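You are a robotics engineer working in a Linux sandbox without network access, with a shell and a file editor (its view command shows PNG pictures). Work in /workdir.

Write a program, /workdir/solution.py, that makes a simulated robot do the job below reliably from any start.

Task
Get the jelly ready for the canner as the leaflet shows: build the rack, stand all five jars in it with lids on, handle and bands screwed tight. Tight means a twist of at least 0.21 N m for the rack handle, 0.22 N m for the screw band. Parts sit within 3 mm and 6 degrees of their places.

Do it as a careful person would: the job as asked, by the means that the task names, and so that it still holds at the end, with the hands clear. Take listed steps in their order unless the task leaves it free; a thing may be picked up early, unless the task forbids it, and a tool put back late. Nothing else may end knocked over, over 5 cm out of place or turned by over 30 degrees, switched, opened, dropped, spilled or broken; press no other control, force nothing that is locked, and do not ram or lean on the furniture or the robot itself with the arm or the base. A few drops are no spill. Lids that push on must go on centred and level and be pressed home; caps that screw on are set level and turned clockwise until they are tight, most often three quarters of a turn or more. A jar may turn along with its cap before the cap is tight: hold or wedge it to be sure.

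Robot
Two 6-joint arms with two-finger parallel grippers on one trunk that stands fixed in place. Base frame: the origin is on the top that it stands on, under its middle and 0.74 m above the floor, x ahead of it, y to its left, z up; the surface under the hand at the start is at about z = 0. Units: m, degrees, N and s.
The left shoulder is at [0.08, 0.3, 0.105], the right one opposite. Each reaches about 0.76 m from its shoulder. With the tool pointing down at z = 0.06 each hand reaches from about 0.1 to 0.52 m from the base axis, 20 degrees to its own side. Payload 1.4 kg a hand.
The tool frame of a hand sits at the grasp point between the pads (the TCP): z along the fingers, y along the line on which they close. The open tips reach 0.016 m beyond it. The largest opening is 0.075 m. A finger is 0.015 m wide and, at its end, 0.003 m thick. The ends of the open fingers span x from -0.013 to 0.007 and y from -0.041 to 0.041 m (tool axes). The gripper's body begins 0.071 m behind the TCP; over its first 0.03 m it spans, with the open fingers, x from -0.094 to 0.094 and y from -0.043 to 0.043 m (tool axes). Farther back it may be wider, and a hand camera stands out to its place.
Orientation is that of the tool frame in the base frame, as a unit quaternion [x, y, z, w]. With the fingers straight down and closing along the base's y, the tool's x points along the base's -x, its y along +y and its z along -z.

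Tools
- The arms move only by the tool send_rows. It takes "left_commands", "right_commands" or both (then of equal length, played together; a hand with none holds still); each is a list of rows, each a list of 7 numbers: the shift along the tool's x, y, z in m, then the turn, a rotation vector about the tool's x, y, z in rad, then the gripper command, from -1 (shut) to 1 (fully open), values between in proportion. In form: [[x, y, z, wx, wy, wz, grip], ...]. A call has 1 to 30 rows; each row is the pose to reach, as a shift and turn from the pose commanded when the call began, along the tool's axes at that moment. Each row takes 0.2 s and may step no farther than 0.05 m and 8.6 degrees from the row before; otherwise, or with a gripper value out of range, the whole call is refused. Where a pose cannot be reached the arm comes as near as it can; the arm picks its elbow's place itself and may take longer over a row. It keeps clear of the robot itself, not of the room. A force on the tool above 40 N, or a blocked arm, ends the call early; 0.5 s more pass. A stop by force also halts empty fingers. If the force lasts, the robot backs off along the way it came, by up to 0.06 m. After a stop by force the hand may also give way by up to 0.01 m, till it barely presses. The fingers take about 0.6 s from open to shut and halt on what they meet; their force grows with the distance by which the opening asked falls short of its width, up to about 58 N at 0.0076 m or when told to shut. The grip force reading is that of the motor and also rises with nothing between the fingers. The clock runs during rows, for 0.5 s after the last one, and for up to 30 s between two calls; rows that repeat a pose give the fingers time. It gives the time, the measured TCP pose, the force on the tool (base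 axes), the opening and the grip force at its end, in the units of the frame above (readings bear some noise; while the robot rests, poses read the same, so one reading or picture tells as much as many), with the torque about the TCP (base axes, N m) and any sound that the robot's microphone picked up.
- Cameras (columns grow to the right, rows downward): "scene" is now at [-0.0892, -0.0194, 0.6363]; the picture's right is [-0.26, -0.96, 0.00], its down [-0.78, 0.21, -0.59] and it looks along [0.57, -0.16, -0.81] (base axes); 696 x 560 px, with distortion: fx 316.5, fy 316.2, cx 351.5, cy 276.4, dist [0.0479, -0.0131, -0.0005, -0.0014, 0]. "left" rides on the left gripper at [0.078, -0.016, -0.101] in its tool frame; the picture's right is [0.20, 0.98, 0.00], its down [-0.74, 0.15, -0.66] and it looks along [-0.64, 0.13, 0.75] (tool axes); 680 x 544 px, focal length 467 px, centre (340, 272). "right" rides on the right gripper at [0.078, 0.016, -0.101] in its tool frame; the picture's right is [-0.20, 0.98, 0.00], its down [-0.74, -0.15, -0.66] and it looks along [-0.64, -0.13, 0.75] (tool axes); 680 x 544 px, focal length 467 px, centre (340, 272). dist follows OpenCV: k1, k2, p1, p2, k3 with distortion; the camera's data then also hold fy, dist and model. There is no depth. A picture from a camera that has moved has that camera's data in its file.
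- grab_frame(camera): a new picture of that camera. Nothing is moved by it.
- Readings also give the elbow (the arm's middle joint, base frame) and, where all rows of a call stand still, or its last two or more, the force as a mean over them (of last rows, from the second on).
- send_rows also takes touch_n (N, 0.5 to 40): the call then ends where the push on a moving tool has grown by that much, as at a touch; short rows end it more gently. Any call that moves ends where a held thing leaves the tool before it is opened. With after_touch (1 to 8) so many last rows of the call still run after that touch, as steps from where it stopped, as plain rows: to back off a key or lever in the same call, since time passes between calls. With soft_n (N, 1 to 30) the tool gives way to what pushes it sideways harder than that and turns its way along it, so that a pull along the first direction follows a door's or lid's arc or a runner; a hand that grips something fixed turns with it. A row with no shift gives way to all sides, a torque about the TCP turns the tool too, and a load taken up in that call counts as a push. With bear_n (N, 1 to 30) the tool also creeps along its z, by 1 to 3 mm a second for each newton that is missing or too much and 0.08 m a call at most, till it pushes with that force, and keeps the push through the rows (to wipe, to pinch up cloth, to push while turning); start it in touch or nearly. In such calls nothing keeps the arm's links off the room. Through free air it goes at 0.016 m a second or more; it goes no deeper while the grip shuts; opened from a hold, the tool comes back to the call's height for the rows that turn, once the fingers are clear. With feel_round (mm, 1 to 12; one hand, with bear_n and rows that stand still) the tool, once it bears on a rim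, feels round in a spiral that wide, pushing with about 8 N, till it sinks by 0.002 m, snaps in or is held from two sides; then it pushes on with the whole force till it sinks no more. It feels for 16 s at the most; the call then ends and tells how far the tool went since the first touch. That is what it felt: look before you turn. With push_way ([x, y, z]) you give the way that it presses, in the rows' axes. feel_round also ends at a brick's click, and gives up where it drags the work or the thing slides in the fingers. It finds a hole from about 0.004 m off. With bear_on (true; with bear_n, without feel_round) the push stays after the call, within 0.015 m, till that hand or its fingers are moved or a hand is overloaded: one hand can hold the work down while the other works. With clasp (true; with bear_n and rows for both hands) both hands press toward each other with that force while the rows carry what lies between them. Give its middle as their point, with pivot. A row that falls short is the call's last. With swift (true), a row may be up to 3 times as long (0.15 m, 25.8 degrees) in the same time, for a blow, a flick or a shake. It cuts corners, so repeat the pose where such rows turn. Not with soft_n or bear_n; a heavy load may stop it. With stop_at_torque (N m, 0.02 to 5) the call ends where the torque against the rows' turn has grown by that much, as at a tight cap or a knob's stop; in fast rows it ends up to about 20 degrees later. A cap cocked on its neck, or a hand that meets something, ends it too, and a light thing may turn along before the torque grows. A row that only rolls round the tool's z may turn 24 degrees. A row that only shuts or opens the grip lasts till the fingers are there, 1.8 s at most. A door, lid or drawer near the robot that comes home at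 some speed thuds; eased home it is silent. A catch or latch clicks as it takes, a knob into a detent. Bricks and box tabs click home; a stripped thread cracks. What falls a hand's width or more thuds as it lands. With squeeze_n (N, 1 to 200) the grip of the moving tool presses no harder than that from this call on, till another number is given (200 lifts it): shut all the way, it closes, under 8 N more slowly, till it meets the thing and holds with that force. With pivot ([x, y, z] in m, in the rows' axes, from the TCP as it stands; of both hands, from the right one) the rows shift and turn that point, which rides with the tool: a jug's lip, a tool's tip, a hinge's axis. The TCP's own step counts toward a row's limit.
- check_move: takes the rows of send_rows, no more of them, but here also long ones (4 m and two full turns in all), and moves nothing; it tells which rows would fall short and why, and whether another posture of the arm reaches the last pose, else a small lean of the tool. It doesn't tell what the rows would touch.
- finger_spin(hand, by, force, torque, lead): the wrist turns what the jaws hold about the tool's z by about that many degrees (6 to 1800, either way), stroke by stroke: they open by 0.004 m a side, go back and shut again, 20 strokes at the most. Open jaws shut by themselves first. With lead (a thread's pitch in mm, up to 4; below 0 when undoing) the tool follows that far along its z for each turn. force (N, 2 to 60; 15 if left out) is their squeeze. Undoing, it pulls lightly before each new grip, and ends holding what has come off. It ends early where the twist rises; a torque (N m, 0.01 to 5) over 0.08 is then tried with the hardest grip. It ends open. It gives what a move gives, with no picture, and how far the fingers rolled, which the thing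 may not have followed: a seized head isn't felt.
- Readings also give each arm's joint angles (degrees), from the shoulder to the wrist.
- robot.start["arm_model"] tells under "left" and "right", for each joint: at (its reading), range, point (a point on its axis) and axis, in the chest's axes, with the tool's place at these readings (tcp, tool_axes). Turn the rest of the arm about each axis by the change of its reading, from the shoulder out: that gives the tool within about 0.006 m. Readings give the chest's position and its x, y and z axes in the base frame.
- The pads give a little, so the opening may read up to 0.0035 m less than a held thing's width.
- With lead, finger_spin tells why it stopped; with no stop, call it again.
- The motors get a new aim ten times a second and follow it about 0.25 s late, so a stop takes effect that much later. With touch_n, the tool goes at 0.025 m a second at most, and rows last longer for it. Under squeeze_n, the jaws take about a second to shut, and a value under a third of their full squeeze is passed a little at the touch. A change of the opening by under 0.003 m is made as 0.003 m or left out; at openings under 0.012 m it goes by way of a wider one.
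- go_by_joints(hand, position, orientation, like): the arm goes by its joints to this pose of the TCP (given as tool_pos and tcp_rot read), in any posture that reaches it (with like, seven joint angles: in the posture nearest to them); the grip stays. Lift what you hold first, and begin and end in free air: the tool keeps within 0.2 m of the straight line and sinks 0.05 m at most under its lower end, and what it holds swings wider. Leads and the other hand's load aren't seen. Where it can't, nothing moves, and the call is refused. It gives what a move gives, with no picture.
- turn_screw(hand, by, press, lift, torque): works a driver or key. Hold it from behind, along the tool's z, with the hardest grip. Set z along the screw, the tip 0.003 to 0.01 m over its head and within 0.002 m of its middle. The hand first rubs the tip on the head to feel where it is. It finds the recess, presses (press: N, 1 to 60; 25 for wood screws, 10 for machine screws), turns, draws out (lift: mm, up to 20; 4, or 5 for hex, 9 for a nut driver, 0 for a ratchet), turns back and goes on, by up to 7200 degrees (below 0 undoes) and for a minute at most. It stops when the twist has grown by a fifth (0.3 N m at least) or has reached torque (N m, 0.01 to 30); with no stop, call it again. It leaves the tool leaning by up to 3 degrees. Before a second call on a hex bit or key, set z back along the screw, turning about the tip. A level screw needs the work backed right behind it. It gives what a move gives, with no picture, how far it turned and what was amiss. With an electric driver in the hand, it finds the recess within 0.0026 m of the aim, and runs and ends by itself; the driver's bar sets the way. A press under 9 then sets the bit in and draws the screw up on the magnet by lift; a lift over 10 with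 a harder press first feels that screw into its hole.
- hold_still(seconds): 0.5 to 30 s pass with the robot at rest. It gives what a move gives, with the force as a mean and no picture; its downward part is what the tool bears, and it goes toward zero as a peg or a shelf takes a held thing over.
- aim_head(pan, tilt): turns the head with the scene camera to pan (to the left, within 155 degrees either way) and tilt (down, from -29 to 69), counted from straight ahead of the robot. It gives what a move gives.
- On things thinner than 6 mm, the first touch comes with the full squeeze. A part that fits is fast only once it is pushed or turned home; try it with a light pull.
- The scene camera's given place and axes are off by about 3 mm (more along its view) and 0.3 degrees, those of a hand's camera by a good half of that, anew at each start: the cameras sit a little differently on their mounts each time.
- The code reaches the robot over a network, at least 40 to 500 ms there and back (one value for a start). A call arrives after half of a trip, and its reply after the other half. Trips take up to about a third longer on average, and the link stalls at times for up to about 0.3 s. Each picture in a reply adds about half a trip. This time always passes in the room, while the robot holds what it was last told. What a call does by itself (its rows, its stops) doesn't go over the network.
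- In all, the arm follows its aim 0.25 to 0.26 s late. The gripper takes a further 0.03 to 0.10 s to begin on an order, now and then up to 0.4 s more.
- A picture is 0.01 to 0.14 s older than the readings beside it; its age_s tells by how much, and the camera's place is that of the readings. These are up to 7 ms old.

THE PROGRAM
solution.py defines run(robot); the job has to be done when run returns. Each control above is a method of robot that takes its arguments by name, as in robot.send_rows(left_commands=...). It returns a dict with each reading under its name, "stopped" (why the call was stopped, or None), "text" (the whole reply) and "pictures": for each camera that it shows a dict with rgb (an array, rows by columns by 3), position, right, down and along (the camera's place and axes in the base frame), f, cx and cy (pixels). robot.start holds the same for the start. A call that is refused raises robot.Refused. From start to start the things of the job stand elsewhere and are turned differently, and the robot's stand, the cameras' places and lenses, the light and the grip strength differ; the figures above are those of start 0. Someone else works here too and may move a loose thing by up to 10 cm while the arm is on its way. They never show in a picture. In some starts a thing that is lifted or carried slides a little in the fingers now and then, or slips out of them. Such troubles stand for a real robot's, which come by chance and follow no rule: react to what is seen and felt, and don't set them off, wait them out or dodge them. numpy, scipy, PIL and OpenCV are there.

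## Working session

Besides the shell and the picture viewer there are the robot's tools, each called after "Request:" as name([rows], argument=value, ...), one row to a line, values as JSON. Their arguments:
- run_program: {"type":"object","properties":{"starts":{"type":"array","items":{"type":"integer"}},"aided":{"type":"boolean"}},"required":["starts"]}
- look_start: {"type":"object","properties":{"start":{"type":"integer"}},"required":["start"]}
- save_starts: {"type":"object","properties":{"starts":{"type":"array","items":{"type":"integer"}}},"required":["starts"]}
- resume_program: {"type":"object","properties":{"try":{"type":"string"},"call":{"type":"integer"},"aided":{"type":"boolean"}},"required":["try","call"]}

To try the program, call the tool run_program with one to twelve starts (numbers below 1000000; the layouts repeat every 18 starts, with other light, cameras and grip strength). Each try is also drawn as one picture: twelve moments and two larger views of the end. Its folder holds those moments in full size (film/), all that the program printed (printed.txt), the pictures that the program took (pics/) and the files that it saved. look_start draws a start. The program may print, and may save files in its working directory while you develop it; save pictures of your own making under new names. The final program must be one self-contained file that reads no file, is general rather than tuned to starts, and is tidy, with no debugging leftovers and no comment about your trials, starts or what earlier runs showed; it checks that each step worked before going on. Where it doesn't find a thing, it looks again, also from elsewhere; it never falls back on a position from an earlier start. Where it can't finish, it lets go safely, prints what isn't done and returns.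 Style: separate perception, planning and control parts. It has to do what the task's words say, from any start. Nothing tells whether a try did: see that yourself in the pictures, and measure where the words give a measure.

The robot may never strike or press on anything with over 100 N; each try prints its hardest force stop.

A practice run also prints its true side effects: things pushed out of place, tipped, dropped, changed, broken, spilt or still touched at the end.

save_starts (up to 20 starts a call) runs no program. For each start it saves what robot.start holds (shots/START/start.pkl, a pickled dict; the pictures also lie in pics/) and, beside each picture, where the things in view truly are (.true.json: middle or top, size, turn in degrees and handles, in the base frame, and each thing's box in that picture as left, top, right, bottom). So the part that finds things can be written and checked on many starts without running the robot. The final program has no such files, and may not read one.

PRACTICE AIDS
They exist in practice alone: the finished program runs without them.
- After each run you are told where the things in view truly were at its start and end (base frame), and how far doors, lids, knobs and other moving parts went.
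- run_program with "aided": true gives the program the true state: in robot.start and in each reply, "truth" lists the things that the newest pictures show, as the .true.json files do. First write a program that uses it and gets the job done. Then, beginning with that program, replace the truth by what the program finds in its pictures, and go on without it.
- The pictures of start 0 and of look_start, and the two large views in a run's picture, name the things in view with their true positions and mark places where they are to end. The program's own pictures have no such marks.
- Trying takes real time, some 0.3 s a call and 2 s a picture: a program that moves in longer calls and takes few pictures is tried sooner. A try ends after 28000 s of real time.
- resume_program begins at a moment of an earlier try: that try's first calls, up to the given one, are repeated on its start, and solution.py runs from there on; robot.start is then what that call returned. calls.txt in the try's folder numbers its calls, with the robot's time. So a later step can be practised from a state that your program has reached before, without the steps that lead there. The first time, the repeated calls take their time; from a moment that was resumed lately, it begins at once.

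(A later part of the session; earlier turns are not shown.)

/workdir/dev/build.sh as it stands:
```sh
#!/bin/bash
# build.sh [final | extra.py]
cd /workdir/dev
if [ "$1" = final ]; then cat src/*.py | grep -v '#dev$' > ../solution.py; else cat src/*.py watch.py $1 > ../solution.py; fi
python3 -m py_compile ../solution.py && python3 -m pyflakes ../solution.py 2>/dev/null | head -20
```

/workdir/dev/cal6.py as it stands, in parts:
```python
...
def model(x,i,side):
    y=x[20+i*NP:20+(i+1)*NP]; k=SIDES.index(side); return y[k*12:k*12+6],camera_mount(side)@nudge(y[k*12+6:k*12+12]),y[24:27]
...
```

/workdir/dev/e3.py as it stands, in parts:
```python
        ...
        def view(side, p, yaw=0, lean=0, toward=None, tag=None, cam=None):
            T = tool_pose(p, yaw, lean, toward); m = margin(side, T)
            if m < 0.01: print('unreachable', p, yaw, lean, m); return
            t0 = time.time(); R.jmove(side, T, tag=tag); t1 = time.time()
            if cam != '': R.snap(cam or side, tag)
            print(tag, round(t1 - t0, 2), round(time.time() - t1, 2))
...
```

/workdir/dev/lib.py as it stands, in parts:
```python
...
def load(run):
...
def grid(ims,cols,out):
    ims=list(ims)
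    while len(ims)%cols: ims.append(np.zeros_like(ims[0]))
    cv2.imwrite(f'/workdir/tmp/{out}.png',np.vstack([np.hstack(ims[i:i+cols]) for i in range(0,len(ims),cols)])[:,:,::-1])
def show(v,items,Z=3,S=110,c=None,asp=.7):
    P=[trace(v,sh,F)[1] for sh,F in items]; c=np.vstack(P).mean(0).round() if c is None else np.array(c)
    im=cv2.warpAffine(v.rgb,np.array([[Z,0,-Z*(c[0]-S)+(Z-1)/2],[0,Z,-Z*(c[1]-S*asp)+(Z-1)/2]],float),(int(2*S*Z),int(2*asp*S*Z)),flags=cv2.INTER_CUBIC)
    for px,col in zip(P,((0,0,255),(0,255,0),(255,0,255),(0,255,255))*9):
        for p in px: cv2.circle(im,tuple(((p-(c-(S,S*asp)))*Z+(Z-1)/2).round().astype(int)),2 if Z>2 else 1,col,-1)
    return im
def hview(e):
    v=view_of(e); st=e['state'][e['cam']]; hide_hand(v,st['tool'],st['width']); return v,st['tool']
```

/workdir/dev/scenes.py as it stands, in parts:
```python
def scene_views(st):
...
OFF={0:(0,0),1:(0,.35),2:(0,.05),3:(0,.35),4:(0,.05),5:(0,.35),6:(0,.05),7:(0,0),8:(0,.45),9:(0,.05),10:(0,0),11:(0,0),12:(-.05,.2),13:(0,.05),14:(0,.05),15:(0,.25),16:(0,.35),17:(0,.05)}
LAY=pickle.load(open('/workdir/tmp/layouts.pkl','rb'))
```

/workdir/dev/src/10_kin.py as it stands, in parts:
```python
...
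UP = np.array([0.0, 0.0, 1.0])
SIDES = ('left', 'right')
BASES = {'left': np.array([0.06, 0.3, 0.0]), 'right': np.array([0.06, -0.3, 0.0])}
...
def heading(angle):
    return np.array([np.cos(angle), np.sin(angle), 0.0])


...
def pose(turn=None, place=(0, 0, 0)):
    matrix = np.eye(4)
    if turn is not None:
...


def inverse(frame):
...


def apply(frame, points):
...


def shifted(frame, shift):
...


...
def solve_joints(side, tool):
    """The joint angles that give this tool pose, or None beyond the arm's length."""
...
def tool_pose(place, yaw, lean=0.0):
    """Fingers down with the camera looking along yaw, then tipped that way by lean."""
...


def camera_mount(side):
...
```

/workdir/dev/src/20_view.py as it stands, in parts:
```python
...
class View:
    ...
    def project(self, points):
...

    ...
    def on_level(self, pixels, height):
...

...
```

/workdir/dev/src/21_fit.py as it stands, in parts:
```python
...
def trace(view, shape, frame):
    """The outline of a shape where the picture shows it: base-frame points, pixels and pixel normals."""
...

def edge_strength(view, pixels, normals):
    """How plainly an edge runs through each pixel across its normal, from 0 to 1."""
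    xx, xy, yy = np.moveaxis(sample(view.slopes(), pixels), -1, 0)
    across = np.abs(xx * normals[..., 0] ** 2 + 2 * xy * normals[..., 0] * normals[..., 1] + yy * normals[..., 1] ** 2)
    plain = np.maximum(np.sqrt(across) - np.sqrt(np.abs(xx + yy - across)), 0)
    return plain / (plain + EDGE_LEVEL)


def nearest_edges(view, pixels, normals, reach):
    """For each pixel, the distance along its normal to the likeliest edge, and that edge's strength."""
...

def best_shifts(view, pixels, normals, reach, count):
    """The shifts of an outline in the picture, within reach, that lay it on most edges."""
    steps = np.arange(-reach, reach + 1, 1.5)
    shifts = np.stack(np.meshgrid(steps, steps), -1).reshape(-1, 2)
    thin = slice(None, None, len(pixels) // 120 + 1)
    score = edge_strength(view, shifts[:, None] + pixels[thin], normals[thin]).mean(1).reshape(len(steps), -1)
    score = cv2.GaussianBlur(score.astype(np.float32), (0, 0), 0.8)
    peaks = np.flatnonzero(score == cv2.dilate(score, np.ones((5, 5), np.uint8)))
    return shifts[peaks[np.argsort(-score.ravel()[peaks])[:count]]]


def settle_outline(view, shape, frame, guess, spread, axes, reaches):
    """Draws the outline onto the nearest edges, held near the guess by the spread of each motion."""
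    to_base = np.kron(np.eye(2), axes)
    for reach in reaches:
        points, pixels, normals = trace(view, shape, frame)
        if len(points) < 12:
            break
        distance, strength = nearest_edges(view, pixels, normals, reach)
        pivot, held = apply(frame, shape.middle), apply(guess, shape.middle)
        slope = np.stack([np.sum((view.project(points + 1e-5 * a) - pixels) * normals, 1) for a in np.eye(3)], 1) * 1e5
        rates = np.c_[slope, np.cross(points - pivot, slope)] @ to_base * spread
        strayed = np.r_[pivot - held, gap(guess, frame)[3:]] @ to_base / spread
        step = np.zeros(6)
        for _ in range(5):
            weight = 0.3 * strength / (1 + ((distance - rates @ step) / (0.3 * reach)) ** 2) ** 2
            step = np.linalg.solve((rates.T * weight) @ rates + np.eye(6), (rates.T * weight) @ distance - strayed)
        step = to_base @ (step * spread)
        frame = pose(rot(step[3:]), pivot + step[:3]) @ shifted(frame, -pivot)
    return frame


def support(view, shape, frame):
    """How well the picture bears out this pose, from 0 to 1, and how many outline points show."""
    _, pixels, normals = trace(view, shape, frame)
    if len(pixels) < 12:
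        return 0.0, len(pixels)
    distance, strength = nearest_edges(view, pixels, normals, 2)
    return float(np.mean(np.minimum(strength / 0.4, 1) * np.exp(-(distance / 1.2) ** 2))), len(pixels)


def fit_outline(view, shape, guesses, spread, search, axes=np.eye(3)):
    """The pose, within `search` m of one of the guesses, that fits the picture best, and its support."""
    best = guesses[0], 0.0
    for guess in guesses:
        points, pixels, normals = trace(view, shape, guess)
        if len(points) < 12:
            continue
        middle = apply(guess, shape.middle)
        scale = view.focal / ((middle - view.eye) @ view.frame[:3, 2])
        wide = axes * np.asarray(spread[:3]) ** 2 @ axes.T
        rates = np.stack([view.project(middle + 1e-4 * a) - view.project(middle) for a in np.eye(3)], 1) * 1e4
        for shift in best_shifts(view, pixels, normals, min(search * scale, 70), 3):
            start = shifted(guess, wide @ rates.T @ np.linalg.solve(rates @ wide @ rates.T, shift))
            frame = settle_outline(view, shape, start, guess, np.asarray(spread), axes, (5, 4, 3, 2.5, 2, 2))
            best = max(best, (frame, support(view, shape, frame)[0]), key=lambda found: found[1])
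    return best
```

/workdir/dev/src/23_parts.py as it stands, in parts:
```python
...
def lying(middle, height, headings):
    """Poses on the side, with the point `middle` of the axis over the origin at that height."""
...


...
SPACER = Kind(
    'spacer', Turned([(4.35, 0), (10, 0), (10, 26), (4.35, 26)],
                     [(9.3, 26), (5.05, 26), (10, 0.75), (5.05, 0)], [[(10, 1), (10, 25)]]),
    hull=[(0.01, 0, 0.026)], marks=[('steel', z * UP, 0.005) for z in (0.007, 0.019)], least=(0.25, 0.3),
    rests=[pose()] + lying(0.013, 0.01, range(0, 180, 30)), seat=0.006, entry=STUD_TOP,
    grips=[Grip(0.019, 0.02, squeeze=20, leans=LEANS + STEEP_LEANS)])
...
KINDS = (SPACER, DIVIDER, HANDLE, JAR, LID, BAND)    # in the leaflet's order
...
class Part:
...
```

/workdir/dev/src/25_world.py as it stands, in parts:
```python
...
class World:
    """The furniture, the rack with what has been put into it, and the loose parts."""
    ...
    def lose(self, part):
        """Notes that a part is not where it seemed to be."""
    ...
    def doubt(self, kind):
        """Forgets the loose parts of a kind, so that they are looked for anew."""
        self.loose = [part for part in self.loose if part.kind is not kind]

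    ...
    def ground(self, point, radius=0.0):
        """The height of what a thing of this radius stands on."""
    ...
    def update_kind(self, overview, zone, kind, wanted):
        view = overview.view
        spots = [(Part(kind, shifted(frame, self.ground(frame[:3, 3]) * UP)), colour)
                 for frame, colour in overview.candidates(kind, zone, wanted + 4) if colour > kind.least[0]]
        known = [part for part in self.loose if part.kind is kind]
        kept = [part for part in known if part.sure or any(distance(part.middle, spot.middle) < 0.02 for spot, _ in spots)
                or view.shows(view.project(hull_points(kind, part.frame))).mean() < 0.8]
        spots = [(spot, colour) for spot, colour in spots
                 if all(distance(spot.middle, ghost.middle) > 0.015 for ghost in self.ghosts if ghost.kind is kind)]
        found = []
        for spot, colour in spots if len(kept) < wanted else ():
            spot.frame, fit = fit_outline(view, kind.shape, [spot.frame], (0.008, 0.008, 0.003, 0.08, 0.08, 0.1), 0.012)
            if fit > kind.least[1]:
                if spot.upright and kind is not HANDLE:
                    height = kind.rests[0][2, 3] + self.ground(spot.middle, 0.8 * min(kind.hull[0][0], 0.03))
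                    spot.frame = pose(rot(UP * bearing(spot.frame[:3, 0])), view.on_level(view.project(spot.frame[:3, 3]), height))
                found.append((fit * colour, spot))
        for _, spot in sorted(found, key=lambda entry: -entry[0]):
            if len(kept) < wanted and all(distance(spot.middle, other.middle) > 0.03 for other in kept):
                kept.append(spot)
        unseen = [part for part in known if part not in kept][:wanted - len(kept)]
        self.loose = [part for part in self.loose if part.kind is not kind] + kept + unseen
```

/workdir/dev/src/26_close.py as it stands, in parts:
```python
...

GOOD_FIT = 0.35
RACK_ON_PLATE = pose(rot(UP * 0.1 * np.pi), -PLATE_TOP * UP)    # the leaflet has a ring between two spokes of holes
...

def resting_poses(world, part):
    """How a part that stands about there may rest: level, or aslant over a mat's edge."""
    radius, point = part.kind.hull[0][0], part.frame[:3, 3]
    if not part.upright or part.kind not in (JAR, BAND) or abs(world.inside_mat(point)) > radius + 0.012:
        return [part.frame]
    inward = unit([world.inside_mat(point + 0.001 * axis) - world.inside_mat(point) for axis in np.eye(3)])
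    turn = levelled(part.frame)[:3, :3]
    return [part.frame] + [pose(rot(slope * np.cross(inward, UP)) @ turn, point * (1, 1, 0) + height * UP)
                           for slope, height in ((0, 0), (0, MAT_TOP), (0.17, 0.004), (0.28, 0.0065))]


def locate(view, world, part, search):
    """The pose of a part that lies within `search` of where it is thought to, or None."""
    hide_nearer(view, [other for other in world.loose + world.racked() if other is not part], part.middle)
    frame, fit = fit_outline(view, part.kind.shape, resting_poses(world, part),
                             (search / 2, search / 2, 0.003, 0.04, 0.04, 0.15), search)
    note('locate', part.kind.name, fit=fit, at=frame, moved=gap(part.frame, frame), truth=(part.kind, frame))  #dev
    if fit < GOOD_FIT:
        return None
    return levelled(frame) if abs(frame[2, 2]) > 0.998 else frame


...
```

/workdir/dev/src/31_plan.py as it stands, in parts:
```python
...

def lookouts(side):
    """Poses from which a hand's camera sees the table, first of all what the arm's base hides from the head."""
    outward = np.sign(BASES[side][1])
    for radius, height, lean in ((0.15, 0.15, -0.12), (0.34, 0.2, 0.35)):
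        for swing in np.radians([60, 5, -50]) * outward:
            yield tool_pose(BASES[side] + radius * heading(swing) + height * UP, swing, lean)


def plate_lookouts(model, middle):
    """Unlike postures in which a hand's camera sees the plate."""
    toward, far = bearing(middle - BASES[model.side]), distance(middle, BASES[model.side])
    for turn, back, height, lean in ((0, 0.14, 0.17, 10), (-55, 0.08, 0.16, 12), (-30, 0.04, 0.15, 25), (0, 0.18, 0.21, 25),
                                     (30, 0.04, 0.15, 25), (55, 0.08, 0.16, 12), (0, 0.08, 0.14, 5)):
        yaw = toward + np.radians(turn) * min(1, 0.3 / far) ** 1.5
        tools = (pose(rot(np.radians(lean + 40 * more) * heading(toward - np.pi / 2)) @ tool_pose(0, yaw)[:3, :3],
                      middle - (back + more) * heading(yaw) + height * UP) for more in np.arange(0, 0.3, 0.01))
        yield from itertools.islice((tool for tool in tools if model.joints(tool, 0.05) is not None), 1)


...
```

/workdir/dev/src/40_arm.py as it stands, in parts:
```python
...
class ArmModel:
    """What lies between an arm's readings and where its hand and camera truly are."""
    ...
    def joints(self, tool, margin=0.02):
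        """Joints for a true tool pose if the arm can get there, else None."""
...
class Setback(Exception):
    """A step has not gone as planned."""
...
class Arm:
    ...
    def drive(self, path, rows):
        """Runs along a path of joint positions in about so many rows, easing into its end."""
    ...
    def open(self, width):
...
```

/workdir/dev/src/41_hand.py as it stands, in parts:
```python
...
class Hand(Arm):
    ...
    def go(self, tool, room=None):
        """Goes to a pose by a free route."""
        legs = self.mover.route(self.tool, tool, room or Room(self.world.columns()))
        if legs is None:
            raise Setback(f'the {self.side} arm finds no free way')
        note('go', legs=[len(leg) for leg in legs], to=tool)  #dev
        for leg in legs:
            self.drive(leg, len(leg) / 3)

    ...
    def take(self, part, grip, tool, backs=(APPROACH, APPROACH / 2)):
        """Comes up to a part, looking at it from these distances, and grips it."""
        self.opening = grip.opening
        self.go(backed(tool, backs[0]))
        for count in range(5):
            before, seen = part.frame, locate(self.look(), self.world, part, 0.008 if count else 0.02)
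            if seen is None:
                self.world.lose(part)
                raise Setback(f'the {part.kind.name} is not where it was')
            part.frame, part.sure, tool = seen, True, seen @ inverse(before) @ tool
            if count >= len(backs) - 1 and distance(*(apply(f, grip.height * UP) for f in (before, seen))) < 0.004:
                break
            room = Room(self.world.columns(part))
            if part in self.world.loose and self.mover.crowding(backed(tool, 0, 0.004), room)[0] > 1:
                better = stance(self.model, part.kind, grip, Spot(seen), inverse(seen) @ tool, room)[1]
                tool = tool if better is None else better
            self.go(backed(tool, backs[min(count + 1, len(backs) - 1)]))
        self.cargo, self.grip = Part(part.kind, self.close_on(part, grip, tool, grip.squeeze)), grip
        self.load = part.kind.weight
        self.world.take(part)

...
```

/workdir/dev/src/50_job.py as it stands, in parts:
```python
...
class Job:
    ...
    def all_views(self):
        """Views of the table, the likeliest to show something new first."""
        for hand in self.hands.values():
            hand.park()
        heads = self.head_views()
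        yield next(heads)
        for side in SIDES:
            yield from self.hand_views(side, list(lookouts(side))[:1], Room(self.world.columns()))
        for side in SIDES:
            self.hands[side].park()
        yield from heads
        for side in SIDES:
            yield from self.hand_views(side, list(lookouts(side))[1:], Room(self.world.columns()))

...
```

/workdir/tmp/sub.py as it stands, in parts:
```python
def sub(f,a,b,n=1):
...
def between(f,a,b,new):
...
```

View /workdir/tmp/out.png

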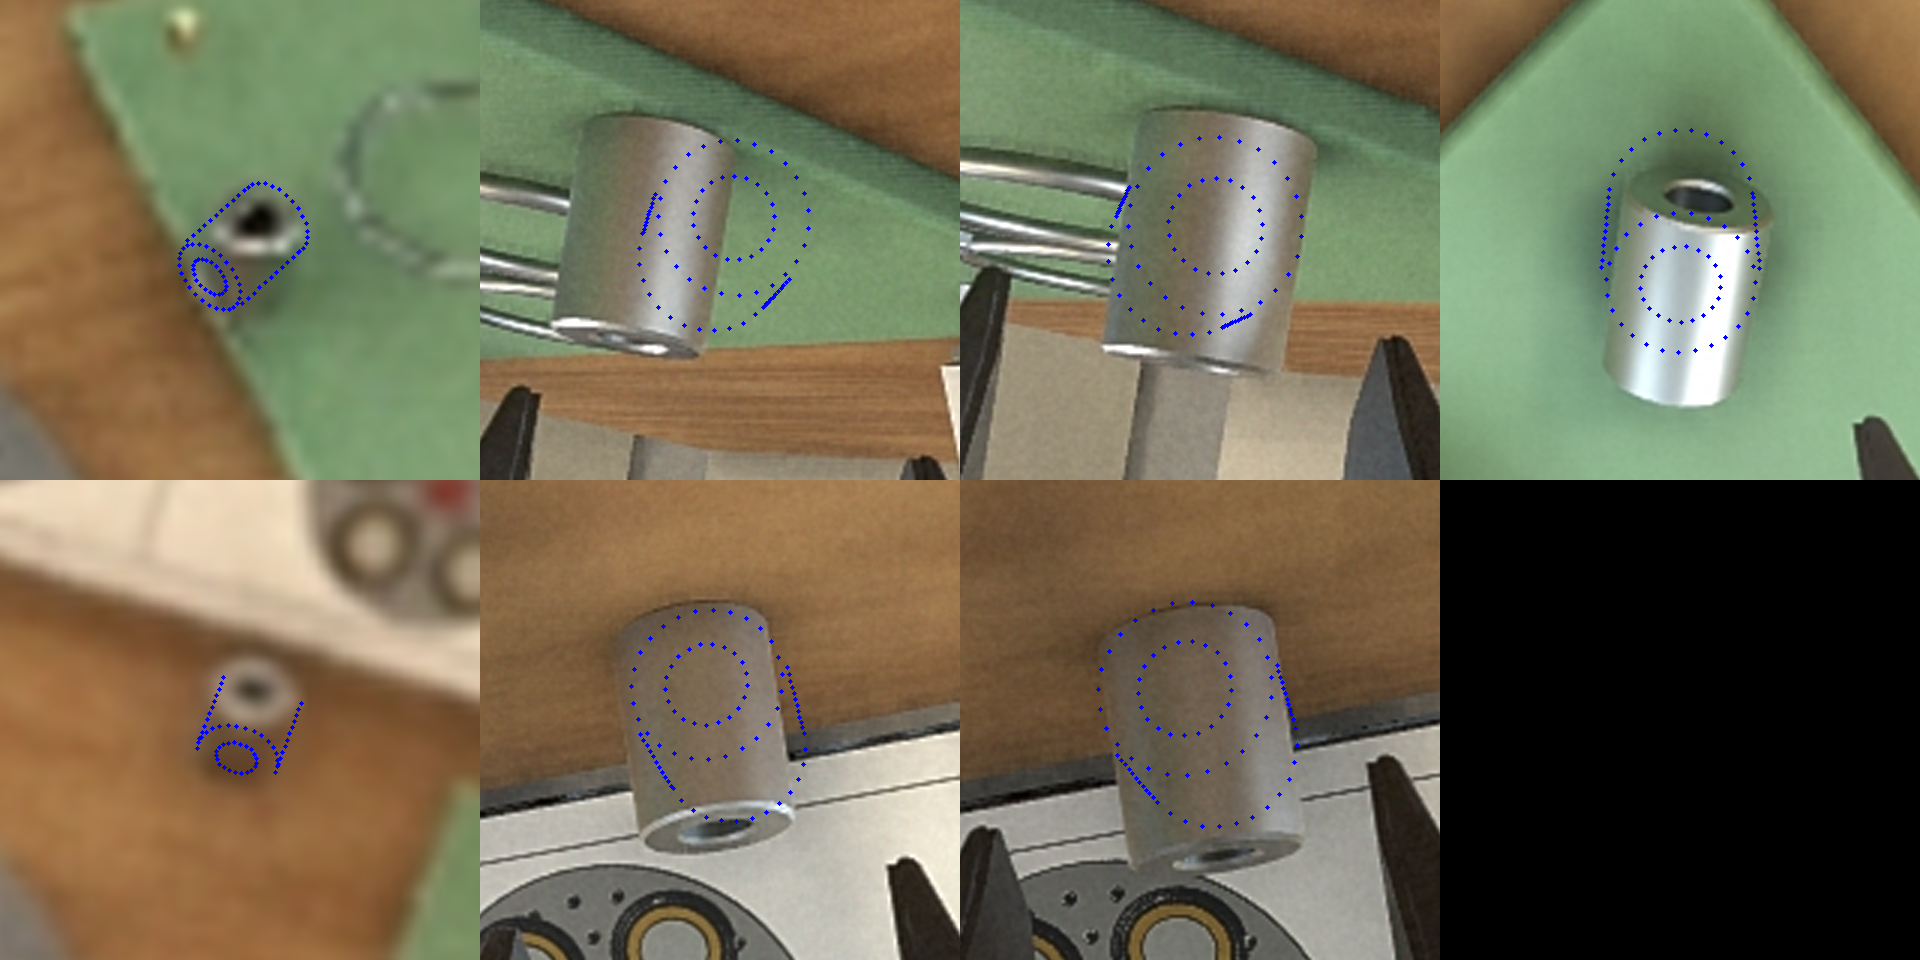

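```bash
cd /workdir; cat dev/sv1.py; cat dev/scenes.py; ls shots | head -30
```

```text
exec(open('/workdir/dev/lib.py').read()); exec(open('/workdir/dev/scenes.py').read())
import time, types
NM={'divider':'divider','handle':'handle','jar':'jelly','lid':'lid','band':'band','spacer':'spacer'}
def fake_arms(deg): 
    out=[]
    for s,sg in (('left',1),('right',-1)):
        q=np.radians([sg*deg,10,-15,-15,0,0]); out.append(types.SimpleNamespace(side=s,q=q,tool=forward(s,q)))
    return out
def surveyed(st,tag='park'):
    v=scene_views(st)[tag]; hide_robot(v,fake_arms({'up':0,'right2':63}.get(tag,114.6))); w=World()
    if not w.find_furniture(v): return None,None,v
    return w,w.update(v),v
if __name__=='__main__':
  ims=[]
  for st in range(18):
   s=f'{st}'
   for tag in ('park','left','right'):
    t0=time.time(); w,d,v=surveyed(st,tag)
    if w is None: s+=' || none'; continue
    s+=' || %s %.1fs cloth%d doubt %s'%(tag,time.time()-t0,len(w.cloth),[k.name for k in d])
    for p in w.loose:
        e=min(distance(p.middle,t['centre']) for t in LAY[st] if NM[p.kind.name] in t['name'])
        if e>.025 and (p.kind is not BAND or sum('band' in t['name'] for t in LAY[st])==5): s+=' %s@%.0f,%.0f'%(p.kind.name,*(p.middle[:2]-OFF[st])*1e3)
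    if tag=='park': im=v.rgb.copy(); im[v.hidden>0]//=2; ims.append(im[100:420])
   print(s)
  grid(ims[10:18],2,'out')
def scene_views(st):
    run=('007' if st<9 else '008')+f'_start{st}'
    run=f'/workdir/runs/{run}'
    log=pickle.load(open(run+'/log.pkl','rb')); P=[e for e in log if 'pic' in e]
    fs=sorted([f for f in glob.glob(f'{run}/pics/*.png') if not os.path.basename(f).startswith('000_')],key=lambda f:int(os.path.basename(f).split('_')[0]))
    out={}
    for e,f in zip(P,fs):
        v=View(dict(e['pic']['scene'],rgb=cv2.imread(f)[:,:,::-1].copy())); v.e=e; out[e['tag']]=v
    return out
def ortho(v,z=.005,res=.002,x=(.72,-.05),y=(.8,-.75)):
    X,Y=np.meshgrid(np.arange(x[0],x[1],-res),np.arange(y[0],y[1],-res),indexing='ij')
    px=v.project(np.dstack([X,Y,X*0+z])); return cv2.remap(v.rgb,px.astype(np.float32),None,cv2.INTER_CUBIC)
OFF={0:(0,0),1:(0,.35),2:(0,.05),3:(0,.35),4:(0,.05),5:(0,.35),6:(0,.05),7:(0,0),8:(0,.45),9:(0,.05),10:(0,0),11:(0,0),12:(-.05,.2),13:(0,.05),14:(0,.05),15:(0,.25),16:(0,.35),17:(0,.05)}
LAY=pickle.load(open('/workdir/tmp/layouts.pkl','rb'))
0
1
10
11
12
13
14
15
16
17
2
3
4
5
6
7
8
9
```

```bash
cd /workdir; cat > tmp/a.py <<'EOF'
exec(open('/workdir/dev/lib.py').read()); exec(open('/workdir/dev/scenes.py').read())
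for st in range(18):
    vs=scene_views(st); s='%2d'%st
    t=[t for t in LAY[st] if 'spacer' in t['name']][0]
    s+=' tilt %2d yaw %4d'%(t['tilt'],t['yaw'])
    for tag in ('park','left','right'):
        v=vs[tag]; tt=[x for x in (v.e.get('truth') or []) if 'spacer' in x['name']]
        c=np.array(tt[0]['centre']) if tt else np.array(t['centre'])+(*OFF[st],0)
        g=0.008*(c[2]>0.0165); fits=[]
        for rest in [pose()]+lying(.013,.01,range(0,180,20)):
            m=apply(rest,.013*UP); F=shifted(rest,v.on_level(v.project(c),g+m[2])-m)
            fits.append(fit_outline(v,SPACER.shape,[F],(0.008,0.008,0.003,0.04,0.04,0.1),0.008)[1])
        s+=' | %.2f %.2f@%3d'%(fits[0],max(fits[1:]),20*np.argmax(fits[1:]))
    print(s)
EOF
python3 tmp/a.py
```

```text
 0 tilt  0 yaw -142 | 0.65 0.62@ 80 | 0.63 0.60@ 80 | 0.66 0.54@ 80
 1 tilt 90 yaw   -1 | 0.44 0.67@100 | 0.48 0.63@ 80 | 0.34 0.67@100
 2 tilt  0 yaw   89 | 0.71 0.63@ 60 | 0.72 0.60@ 60 | 0.71 0.56@160
 3 tilt 90 yaw    7 | 0.40 0.70@100 | 0.43 0.69@100 | 0.40 0.75@100
 4 tilt  0 yaw  -44 | 0.68 0.63@ 80 | 0.64 0.55@ 80 | 0.60 0.69@ 80
 5 tilt  0 yaw  107 | 0.64 0.64@100 | 0.64 0.56@100 | 0.67 0.64@100
 6 tilt 90 yaw    2 | 0.38 0.62@100 | 0.40 0.56@100 | 0.37 0.64@ 80
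 7 tilt  0 yaw  -22 | 0.46 0.65@ 80 | 0.63 0.54@ 80 | 0.50 0.59@ 80
 8 tilt  0 yaw -130 | 0.62 0.64@100 | 0.67 0.64@100 | 0.65 0.62@120
 9 tilt 90 yaw   -5 | 0.39 0.57@ 60 | 0.37 0.59@ 60 | 0.39 0.57@ 80
10 tilt  0 yaw  128 | 0.51 0.50@ 80 | 0.67 0.65@ 60 | 0.59 0.59@ 60
11 tilt  0 yaw -176 | 0.63 0.53@100 | 0.76 0.59@160 | 0.60 0.59@ 80
12 tilt  0 yaw   37 | 0.62 0.53@ 80 | 0.64 0.57@100 | 0.65 0.67@100
13 tilt  0 yaw  115 | 0.65 0.57@  0 | 0.54 0.55@ 60 | 0.63 0.56@  0
14 tilt  0 yaw  -32 | 0.65 0.69@ 60 | 0.81 0.72@ 60 | 0.58 0.55@  0
15 tilt  0 yaw  -45 | 0.56 0.65@100 | 0.54 0.63@100 | 0.62 0.66@100
16 tilt  0 yaw -109 | 0.66 0.74@100 | 0.60 0.70@100 | 0.57 0.55@ 60
17 tilt  0 yaw  -93 | 0.73 0.55@120 | 0.76 0.59@160 | 0.50 0.56@ 40
```

```bash
cd /workdir; cat tmp/sub.py; cat > tmp/e.py <<'EOF'
exec(open('/workdir/tmp/sub.py').read())
sub('26_close.py','''def resting_poses(world, part):
    """How a part that stands about there may rest: level, or aslant over a mat's edge."""
    radius, point = part.kind.hull[0][0], part.frame[:3, 3]
''','''def attitudes(view, world, spacer):
    """The spacer standing and lying every way, on the same line of sight. From afar these look alike."""
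    poses = []
    for rest in SPACER.rests:
        axis = rest[:3, 2] * (1 if rest[:3, 2] @ spacer.frame[:3, 2] >= 0 else -1)
        turn = Rotation.align_vectors([axis], [spacer.frame[:3, 2]])[0].as_matrix() @ spacer.frame[:3, :3]
        middle = view.on_level(view.project(spacer.middle), Part(SPACER, rest).middle[2] + world.ground(spacer.middle))
        poses.append(pose(turn, middle - 0.013 * axis))
    return poses


def resting_poses(view, world, part):
    """How a part that is about there may rest. A jar or a band may stand aslant over a mat's edge."""
    radius, point = part.kind.hull[0][0], part.frame[:3, 3]
    if part.kind is SPACER:
        return [part.frame] + attitudes(view, world, part)
''')
sub('26_close.py','resting_poses(world, part),','resting_poses(view, world, part),')
sub('26_close.py','GOOD_FIT = 0.35','GOOD_FIT = 0.42')
sub('23_parts.py','range(0, 180, 30)','range(0, 180, 20)')
sub('25_world.py','''            spot.frame, fit = fit_outline(view, kind.shape, [spot.frame], (0.008, 0.008, 0.003, 0.08, 0.08, 0.1), 0.012)
            if fit > kind.least[1]:
''','''            guesses = attitudes(view, self, spot) if kind is SPACER else [spot.frame]
            fits = [fit_outline(view, kind.shape, [guess], (0.008, 0.008, 0.003, 0.06, 0.06, 0.1), 0.012) for guess in guesses]
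            spot.frame, fit = fits[0] if fits[0][1] > max(fit for _, fit in fits) - 0.15 else max(fits, key=itemgetter(1))
            if fit > kind.least[1]:
''')
sub('23_parts.py',"least=(0.25, 0.3),\n    rests=[pose()] + lying(0.013","least=(0.25, 0.45),\n    rests=[pose()] + lying(0.013")
sub('41_hand.py','''            part.frame, part.sure, tool = seen, True, seen @ inverse(before) @ tool
''','''            part.frame, part.sure, tool = seen, True, seen @ inverse(before) @ tool
            if seen[:3, 2] @ before[:3, 2] < 0.85:
                raise Setback(f'the {part.kind.name} lies otherwise than it seemed to')
''')
sub('41_hand.py','self.drive(leg, len(leg) / 3)','self.drive(leg, len(leg) / (3.5 if self.cargo else 4.5))')
between('31_plan.py','def lookouts(side):','def plate_lookouts','''def lookouts(model):
    """Poses from which a hand's camera sees the table, first of all what the arm's base hides from the head."""
    base = BASES[model.side]
    for radius, height, lean in ((0.15, 0.15, -0.12), (0.34, 0.2, 0.35)):
        for swing in np.radians([60, 5, -50]) * np.sign(base[1]):
            tools = (tool_pose(base + (radius + more) * heading(swing) + height * UP, swing, lean + more)
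                     for more in np.arange(0, 0.1, 0.01))
            yield from itertools.islice((tool for tool in tools if model.joints(tool, 0.05) is not None), 1)


''')
sub('50_job.py','list(lookouts(side))[:1]','list(lookouts(self.hands[side].model))[:1]')
sub('50_job.py','list(lookouts(side))[1:]','list(lookouts(self.hands[side].model))[1:]')
sub('25_world.py','''        """Forgets the loose parts of a kind, so that they are looked for anew."""
        self.loose = [part for part in self.loose if part.kind is not kind]''','''        """Gives up the loose parts of a kind, so that others are looked for."""
        for part in [part for part in self.loose if part.kind is kind]:
            self.lose(part)''')
EOF
python3 tmp/e.py; cat > tmp/a.py <<'EOF'
exec(open('/workdir/dev/lib.py').read())
import time
def world_of(e):
    w=World(); d=e['world']; K={k.name:k for k in KINDS}
    w.mats,w.leaflet,w.rack,w.cloth,w.pucks=d['mats'],d['leaflet'],d['rack'],d['cloth'],d['pucks']
    w.loose=[Part(K[n],F,s) for n,F,s in d['loose']]; w.ghosts=[Part(K[n],F,s) for n,F,s in d['ghosts']]
    w.placed={(K[n],p):F for (n,p),F in d['placed'].items()}; w.tight={(K[n],p) for n,p in d['tight']}; w.lifted=d['lifted']
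    return w
def note(*a,**k): print(a,{x:y for x,y in k.items() if x in('fit',)})
for run,ps in (('036_start2',(19,20,23)),('036_start5',(30,31))):
    log,P=load(run)
    for n in ps:
        e=P[n]; v,T=hview(e); w=world_of(e); p=[p for p in w.loose if p.kind is SPACER][0]
        t0=time.time(); F=locate(v,w,p,0.02); print(time.time()-t0,Part(SPACER,F).middle,F[:3,2],[t['centre'] for t in e['truth'] if 'spacer' in t['name']])
log,P=load('036_start5')
for side in SIDES:
    m=ArmModel(side,camera_mount(side),P[20]['state'][side]['values']); print(np.degrees(m.offset)); 
    for t in lookouts(m): print(t[:3,3],np.degrees(solve_joints(side,t)))
EOF
python3 tmp/a.py; sed -n '/^def world_of/,/return w/p' tmp/a.py >> dev/lib.py
```

```text
def sub(f,a,b,n=1):
    p='/workdir/dev/src/'+f if not f.startswith('/') else f; s=open(p).read(); assert s.count(a)>=1,(f,a); open(p,'w').write(s.replace(a,b) if n==0 else s.replace(a,b,n))
def between(f,a,b,new):
    p='/workdir/dev/src/'+f if not f.startswith('/') else f; s=open(p).read(); i=s.index(a); j=s.index(b,i+1) if b else len(s); open(p,'w').write(s[:i]+new+s[j:])
('locate', 'spacer') {'fit': 0.5526513066918473}
0.6036975383758545 [ 0.386 -0.292  0.016] [ 0.817  0.576 -0.003] [[0.394, -0.289, 0.021]]
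('locate', 'spacer') {'fit': 0.7467564473313172}
0.7532351016998291 [ 0.393 -0.292  0.02 ] [-0. -0.  1.] [[0.394, -0.289, 0.021]]
('locate', 'spacer') {'fit': 0.6585318050058346}
0.5217602252960205 [0.24  0.063 0.019] [ 0.757  0.654 -0.004] [[0.24, 0.064, 0.017]]
('locate', 'spacer') {'fit': 0.8153168762907439}
0.5856776237487793 [0.499 0.056 0.013] [-0.  0. -1.] [[0.502, 0.064, 0.013]]
('locate', 'spacer') {'fit': 0.638910562643997}
0.6172161102294922 [0.499 0.056 0.014] [-0. -0. -1.] [[0.502, 0.064, 0.013]]
[-0.842 -0.217 -0.112 -0.533 -0.237  1.666]
[0.16  0.473 0.15 ] [60.    -2.368 12.069 -5.69   0.    -0.   ]
[0.259 0.317 0.15 ] [ 5.    -2.368 12.069 -5.69  -0.     0.   ]
[0.189 0.147 0.15 ] [-50.     -2.368  12.069  -5.69    0.     -0.   ]
[0.23  0.594 0.2  ] [ 60.      8.269 -11.701 -16.621  -0.      0.   ]
[0.399 0.33  0.2  ] [  5.      8.269 -11.701 -16.621   0.      0.   ]
[0.279 0.04  0.2  ] [-50.      8.269 -11.701 -16.621   0.      0.   ]
[-0.755  0.141 -0.327  1.519  1.037 -0.939]
[ 0.145 -0.447  0.15 ] [-60.     -7.363  17.059  -3.965   0.     -0.   ]
[ 0.229 -0.315  0.15 ] [-5.    -7.363 17.059 -3.965 -0.     0.   ]
[ 0.169 -0.17   0.15 ] [50.    -7.363 17.059 -3.965  0.    -0.   ]
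[ 0.23  -0.594  0.2  ] [-60.      8.269 -11.701 -16.621   0.     -0.   ]
[ 0.399 -0.33   0.2  ] [ -5.      8.269 -11.701 -16.621  -0.     -0.   ]
[ 0.279 -0.04   0.2  ] [ 50.      8.269 -11.701 -16.621  -0.     -0.   ]
```

```bash
cd /workdir; cat > tmp/a.py <<'EOF'
exec(open('/workdir/dev/lib.py').read())
ims=[]
for run,ps in (('036_start2',(19,20,23)),('036_start5',(30,31))):
    log,P=load(run)
    for n in ps:
        e=P[n]; v,T=hview(e); w=world_of(e); p=[p for p in w.loose if p.kind is SPACER][0]
        R=[fit_outline(v,SPACER.shape,[g],(.01,.01,.003,.04,.04,.15),.02) for g in attitudes(v,w,p)]
        print(n,np.array([r[1] for r in R]),v.eye, Part(SPACER,R[0][0]).middle)
        ims.append(show(v,[(SPACER.shape,R[0][0]),(SPACER.shape,max(R[1:],key=lambda r:r[1])[0])],3,70,None,1))
grid(ims,5,'out')
EOF
python3 tmp/a.py
```

```text
19 [0.539 0.349 0.327 0.553 0.377 0.316 0.299 0.295 0.32  0.302] [ 0.295 -0.135  0.06 ] [ 0.386 -0.286  0.021]
20 [0.747 0.373 0.281 0.617 0.384 0.347 0.391 0.299 0.315 0.294] [ 0.303 -0.162  0.043] [ 0.393 -0.292  0.02 ]
23 [0.311 0.313 0.35  0.659 0.338 0.231 0.303 0.261 0.225 0.357] [ 0.182 -0.002  0.198] [0.24  0.063 0.022]
30 [0.815 0.39  0.205 0.293 0.327 0.673 0.627 0.324 0.25  0.164] [0.328 0.074 0.075] [0.499 0.056 0.013]
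31 [0.639 0.203 0.214 0.2   0.181 0.273 0.21  0.25  0.276 0.225] [0.348 0.079 0.053] [0.499 0.056 0.014]
```

View /workdir/tmp/out.png

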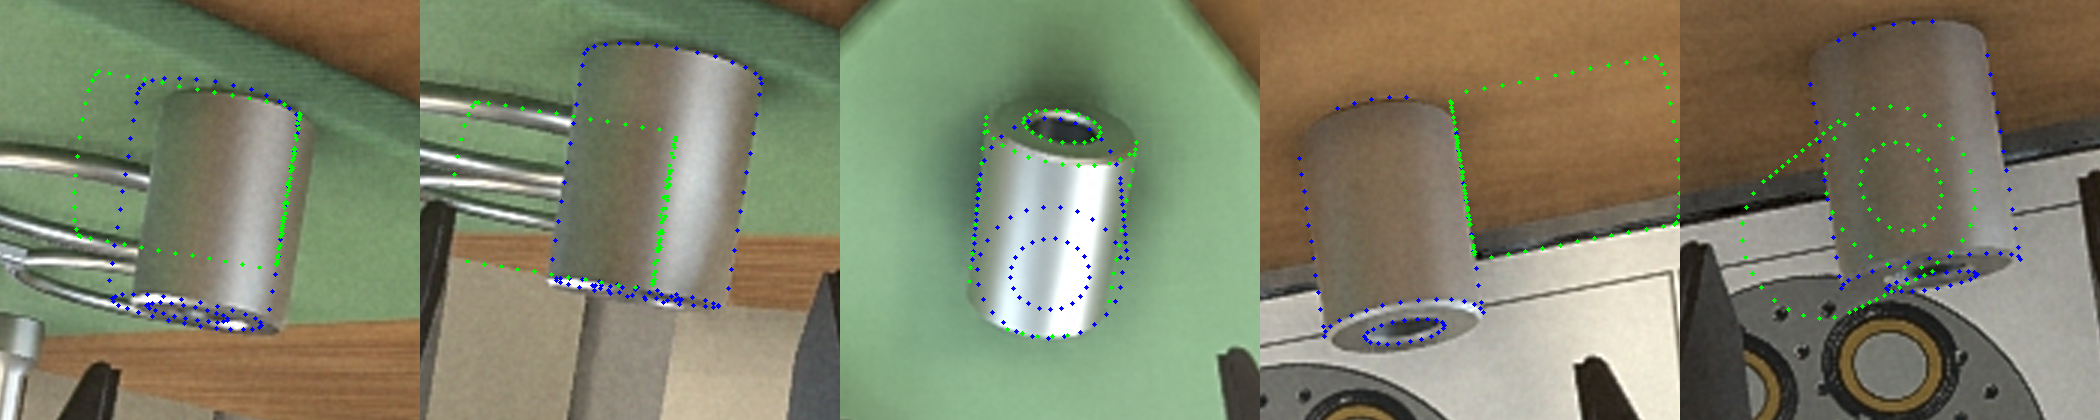

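```bash
cd /workdir; cat > tmp/e.py <<'EOF'
exec(open('/workdir/tmp/sub.py').read())
sub('21_fit.py','''def edge_strength(''','''def point_weights(view, points, pixels):
    """Lets outline points count for less where they crowd together, as on a rim that is seen edge on."""
    apart = 0.0014 * view.focal / np.linalg.norm(points.mean(0) - view.eye)
    return 1 / cKDTree(pixels).query_ball_point(pixels, apart, return_length=True)


def edge_strength(''')
sub('21_fit.py','def best_shifts(view, pixels, normals, reach, count):','def best_shifts(view, pixels, normals, weights, reach, count):')
sub('21_fit.py','''    score = edge_strength(view, shifts[:, None] + pixels[thin], normals[thin]).mean(1).reshape(len(steps), -1)
''','''    score = (edge_strength(view, shifts[:, None] + pixels[thin], normals[thin]) @ weights[thin]).reshape(len(steps), -1)
''')
sub('21_fit.py','''        distance, strength = nearest_edges(view, pixels, normals, reach)
        pivot''','''        distance, strength = nearest_edges(view, pixels, normals, reach)
        strength *= point_weights(view, points, pixels)
        pivot''')
sub('21_fit.py','weight = 0.3 * strength','weight = 0.4 * strength')
between('21_fit.py','def support(','def fit_outline','''def support(view, shape, frame):
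    """How well the picture bears out this pose, from 0 to 1."""
    points, pixels, normals = trace(view, shape, frame)
    if len(pixels) < 12:
        return 0.0
    distance, strength = nearest_edges(view, pixels, normals, 2)
    return float(np.average(np.minimum(strength / 0.4, 1) * np.exp(-(distance / 1.2) ** 2),
                            weights=point_weights(view, points, pixels)))


''')
sub('21_fit.py','support(view, shape, frame)[0])','support(view, shape, frame))')
sub('21_fit.py','best_shifts(view, pixels, normals, min(search * scale, 70), 3)','best_shifts(view, pixels, normals, point_weights(view, points, pixels), min(search * scale, 70), 3)')
EOF
python3 tmp/e.py; python3 tmp/a.py; cat > tmp/b.py <<'EOF'
exec(open('/workdir/dev/lib.py').read()); exec(open('/workdir/dev/scenes.py').read())
for st in range(18):
    vs=scene_views(st); s='%2d'%st
    t=[t for t in LAY[st] if 'spacer' in t['name']][0]
    s+=' tilt %2d yaw %4d'%(t['tilt'],t['yaw'])
    for tag in ('park','left','right'):
        v=vs[tag]; tt=[x for x in (v.e.get('truth') or []) if 'spacer' in x['name']]
        c=np.array(tt[0]['centre']) if tt else np.array(t['centre'])+(*OFF[st],0)
        g=0.008*(c[2]>0.0165); fits=[]
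        for rest in [pose()]+lying(.013,.01,range(0,180,20)):
            m=apply(rest,.013*UP); F=shifted(rest,v.on_level(v.project(c),g+m[2])-m)
            fits.append(fit_outline(v,SPACER.shape,[F],(0.008,0.008,0.003,0.04,0.04,0.1),0.008)[1])
        s+=' | %.2f %.2f@%3d'%(fits[0],max(fits[1:]),20*np.argmax(fits[1:]))
    print(s)
EOF
python3 tmp/b.py
```

```text
19 [0.501 0.383 0.39  0.341 0.422 0.341 0.276 0.293 0.315 0.326] [ 0.295 -0.135  0.06 ] [ 0.385 -0.286  0.022]
20 [0.825 0.397 0.529 0.584 0.431 0.34  0.317 0.365 0.351 0.3  ] [ 0.303 -0.162  0.043] [ 0.393 -0.292  0.021]
23 [0.275 0.229 0.331 0.631 0.326 0.277 0.249 0.271 0.223 0.252] [ 0.182 -0.002  0.198] [0.239 0.063 0.022]
30 [0.86  0.349 0.243 0.291 0.339 0.495 0.375 0.265 0.283 0.203] [0.328 0.074 0.075] [0.499 0.056 0.013]
31 [0.749 0.293 0.237 0.233 0.228 0.305 0.375 0.216 0.231 0.242] [0.348 0.079 0.053] [0.499 0.056 0.014]
 0 tilt  0 yaw -142 | 0.65 0.58@160 | 0.64 0.53@ 80 | 0.66 0.52@ 80
 1 tilt 90 yaw   -1 | 0.44 0.67@100 | 0.50 0.65@100 | 0.37 0.61@100
 2 tilt  0 yaw   89 | 0.71 0.59@ 60 | 0.72 0.57@ 40 | 0.71 0.59@160
 3 tilt 90 yaw    7 | 0.45 0.68@100 | 0.45 0.66@100 | 0.45 0.72@100
 4 tilt  0 yaw  -44 | 0.71 0.64@  0 | 0.65 0.55@ 80 | 0.61 0.58@ 80
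 5 tilt  0 yaw  107 | 0.66 0.60@ 80 | 0.66 0.50@120 | 0.69 0.61@140
 6 tilt 90 yaw    2 | 0.40 0.67@ 80 | 0.42 0.59@100 | 0.41 0.69@ 80
 7 tilt  0 yaw  -22 | 0.49 0.58@ 60 | 0.66 0.56@ 80 | 0.47 0.64@ 80
 8 tilt  0 yaw -130 | 0.64 0.62@ 20 | 0.69 0.61@100 | 0.66 0.71@100
 9 tilt 90 yaw   -5 | 0.44 0.56@ 80 | 0.38 0.55@ 80 | 0.44 0.51@ 60
10 tilt  0 yaw  128 | 0.52 0.52@ 20 | 0.68 0.60@ 60 | 0.62 0.61@ 20
11 tilt  0 yaw -176 | 0.64 0.59@ 80 | 0.77 0.60@160 | 0.59 0.66@ 80
12 tilt  0 yaw   37 | 0.66 0.64@100 | 0.63 0.61@ 40 | 0.66 0.61@100
13 tilt  0 yaw  115 | 0.64 0.67@ 80 | 0.55 0.59@ 80 | 0.63 0.58@ 20
14 tilt  0 yaw  -32 | 0.66 0.61@  0 | 0.80 0.53@160 | 0.57 0.63@  0
15 tilt  0 yaw  -45 | 0.60 0.64@100 | 0.56 0.60@140 | 0.63 0.61@100
16 tilt  0 yaw -109 | 0.62 0.78@100 | 0.61 0.74@100 | 0.51 0.65@ 80
17 tilt  0 yaw  -93 | 0.78 0.66@160 | 0.77 0.59@160 | 0.52 0.55@120
```

```bash
cd /workdir; sed -i 's/for _, fit in fits) - 0.15/for _, fit in fits) - 0.11/' dev/src/25_world.py; dev/build.sh; python3 dev/lint.py | head -5; cat > dev/n.sh <<'EOF'
#!/bin/bash
# n.sh run [from to] : notes without routine lines
awk -v a=${2:-0} -v b=${3:-99999} '$1>=a && $1<=b' /workdir/runs/$1*/notes.txt | grep -v -E " (go|survey) " | sed -e 's/  */ /g' | cut -c1-${W:-190}
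EOF
chmod +x dev/n.sh
```

```text
unused globals []
unused local picking_poses {'kind'}
unused local outline {'eye'}
long lines [341, 560, 575, 691, 692, 822, 879, 927, 951, 968, 993, 1000, 1001, 1005, 1094, 1119, 1180, 1300, 1323, 1451, 1477, 1489, 1584, 1586, 2056, 2401, 2404, 2406, 2407, 2408, 2409, 2410, 2413, 2419, 2420, 2431, 2432, 2442]
```

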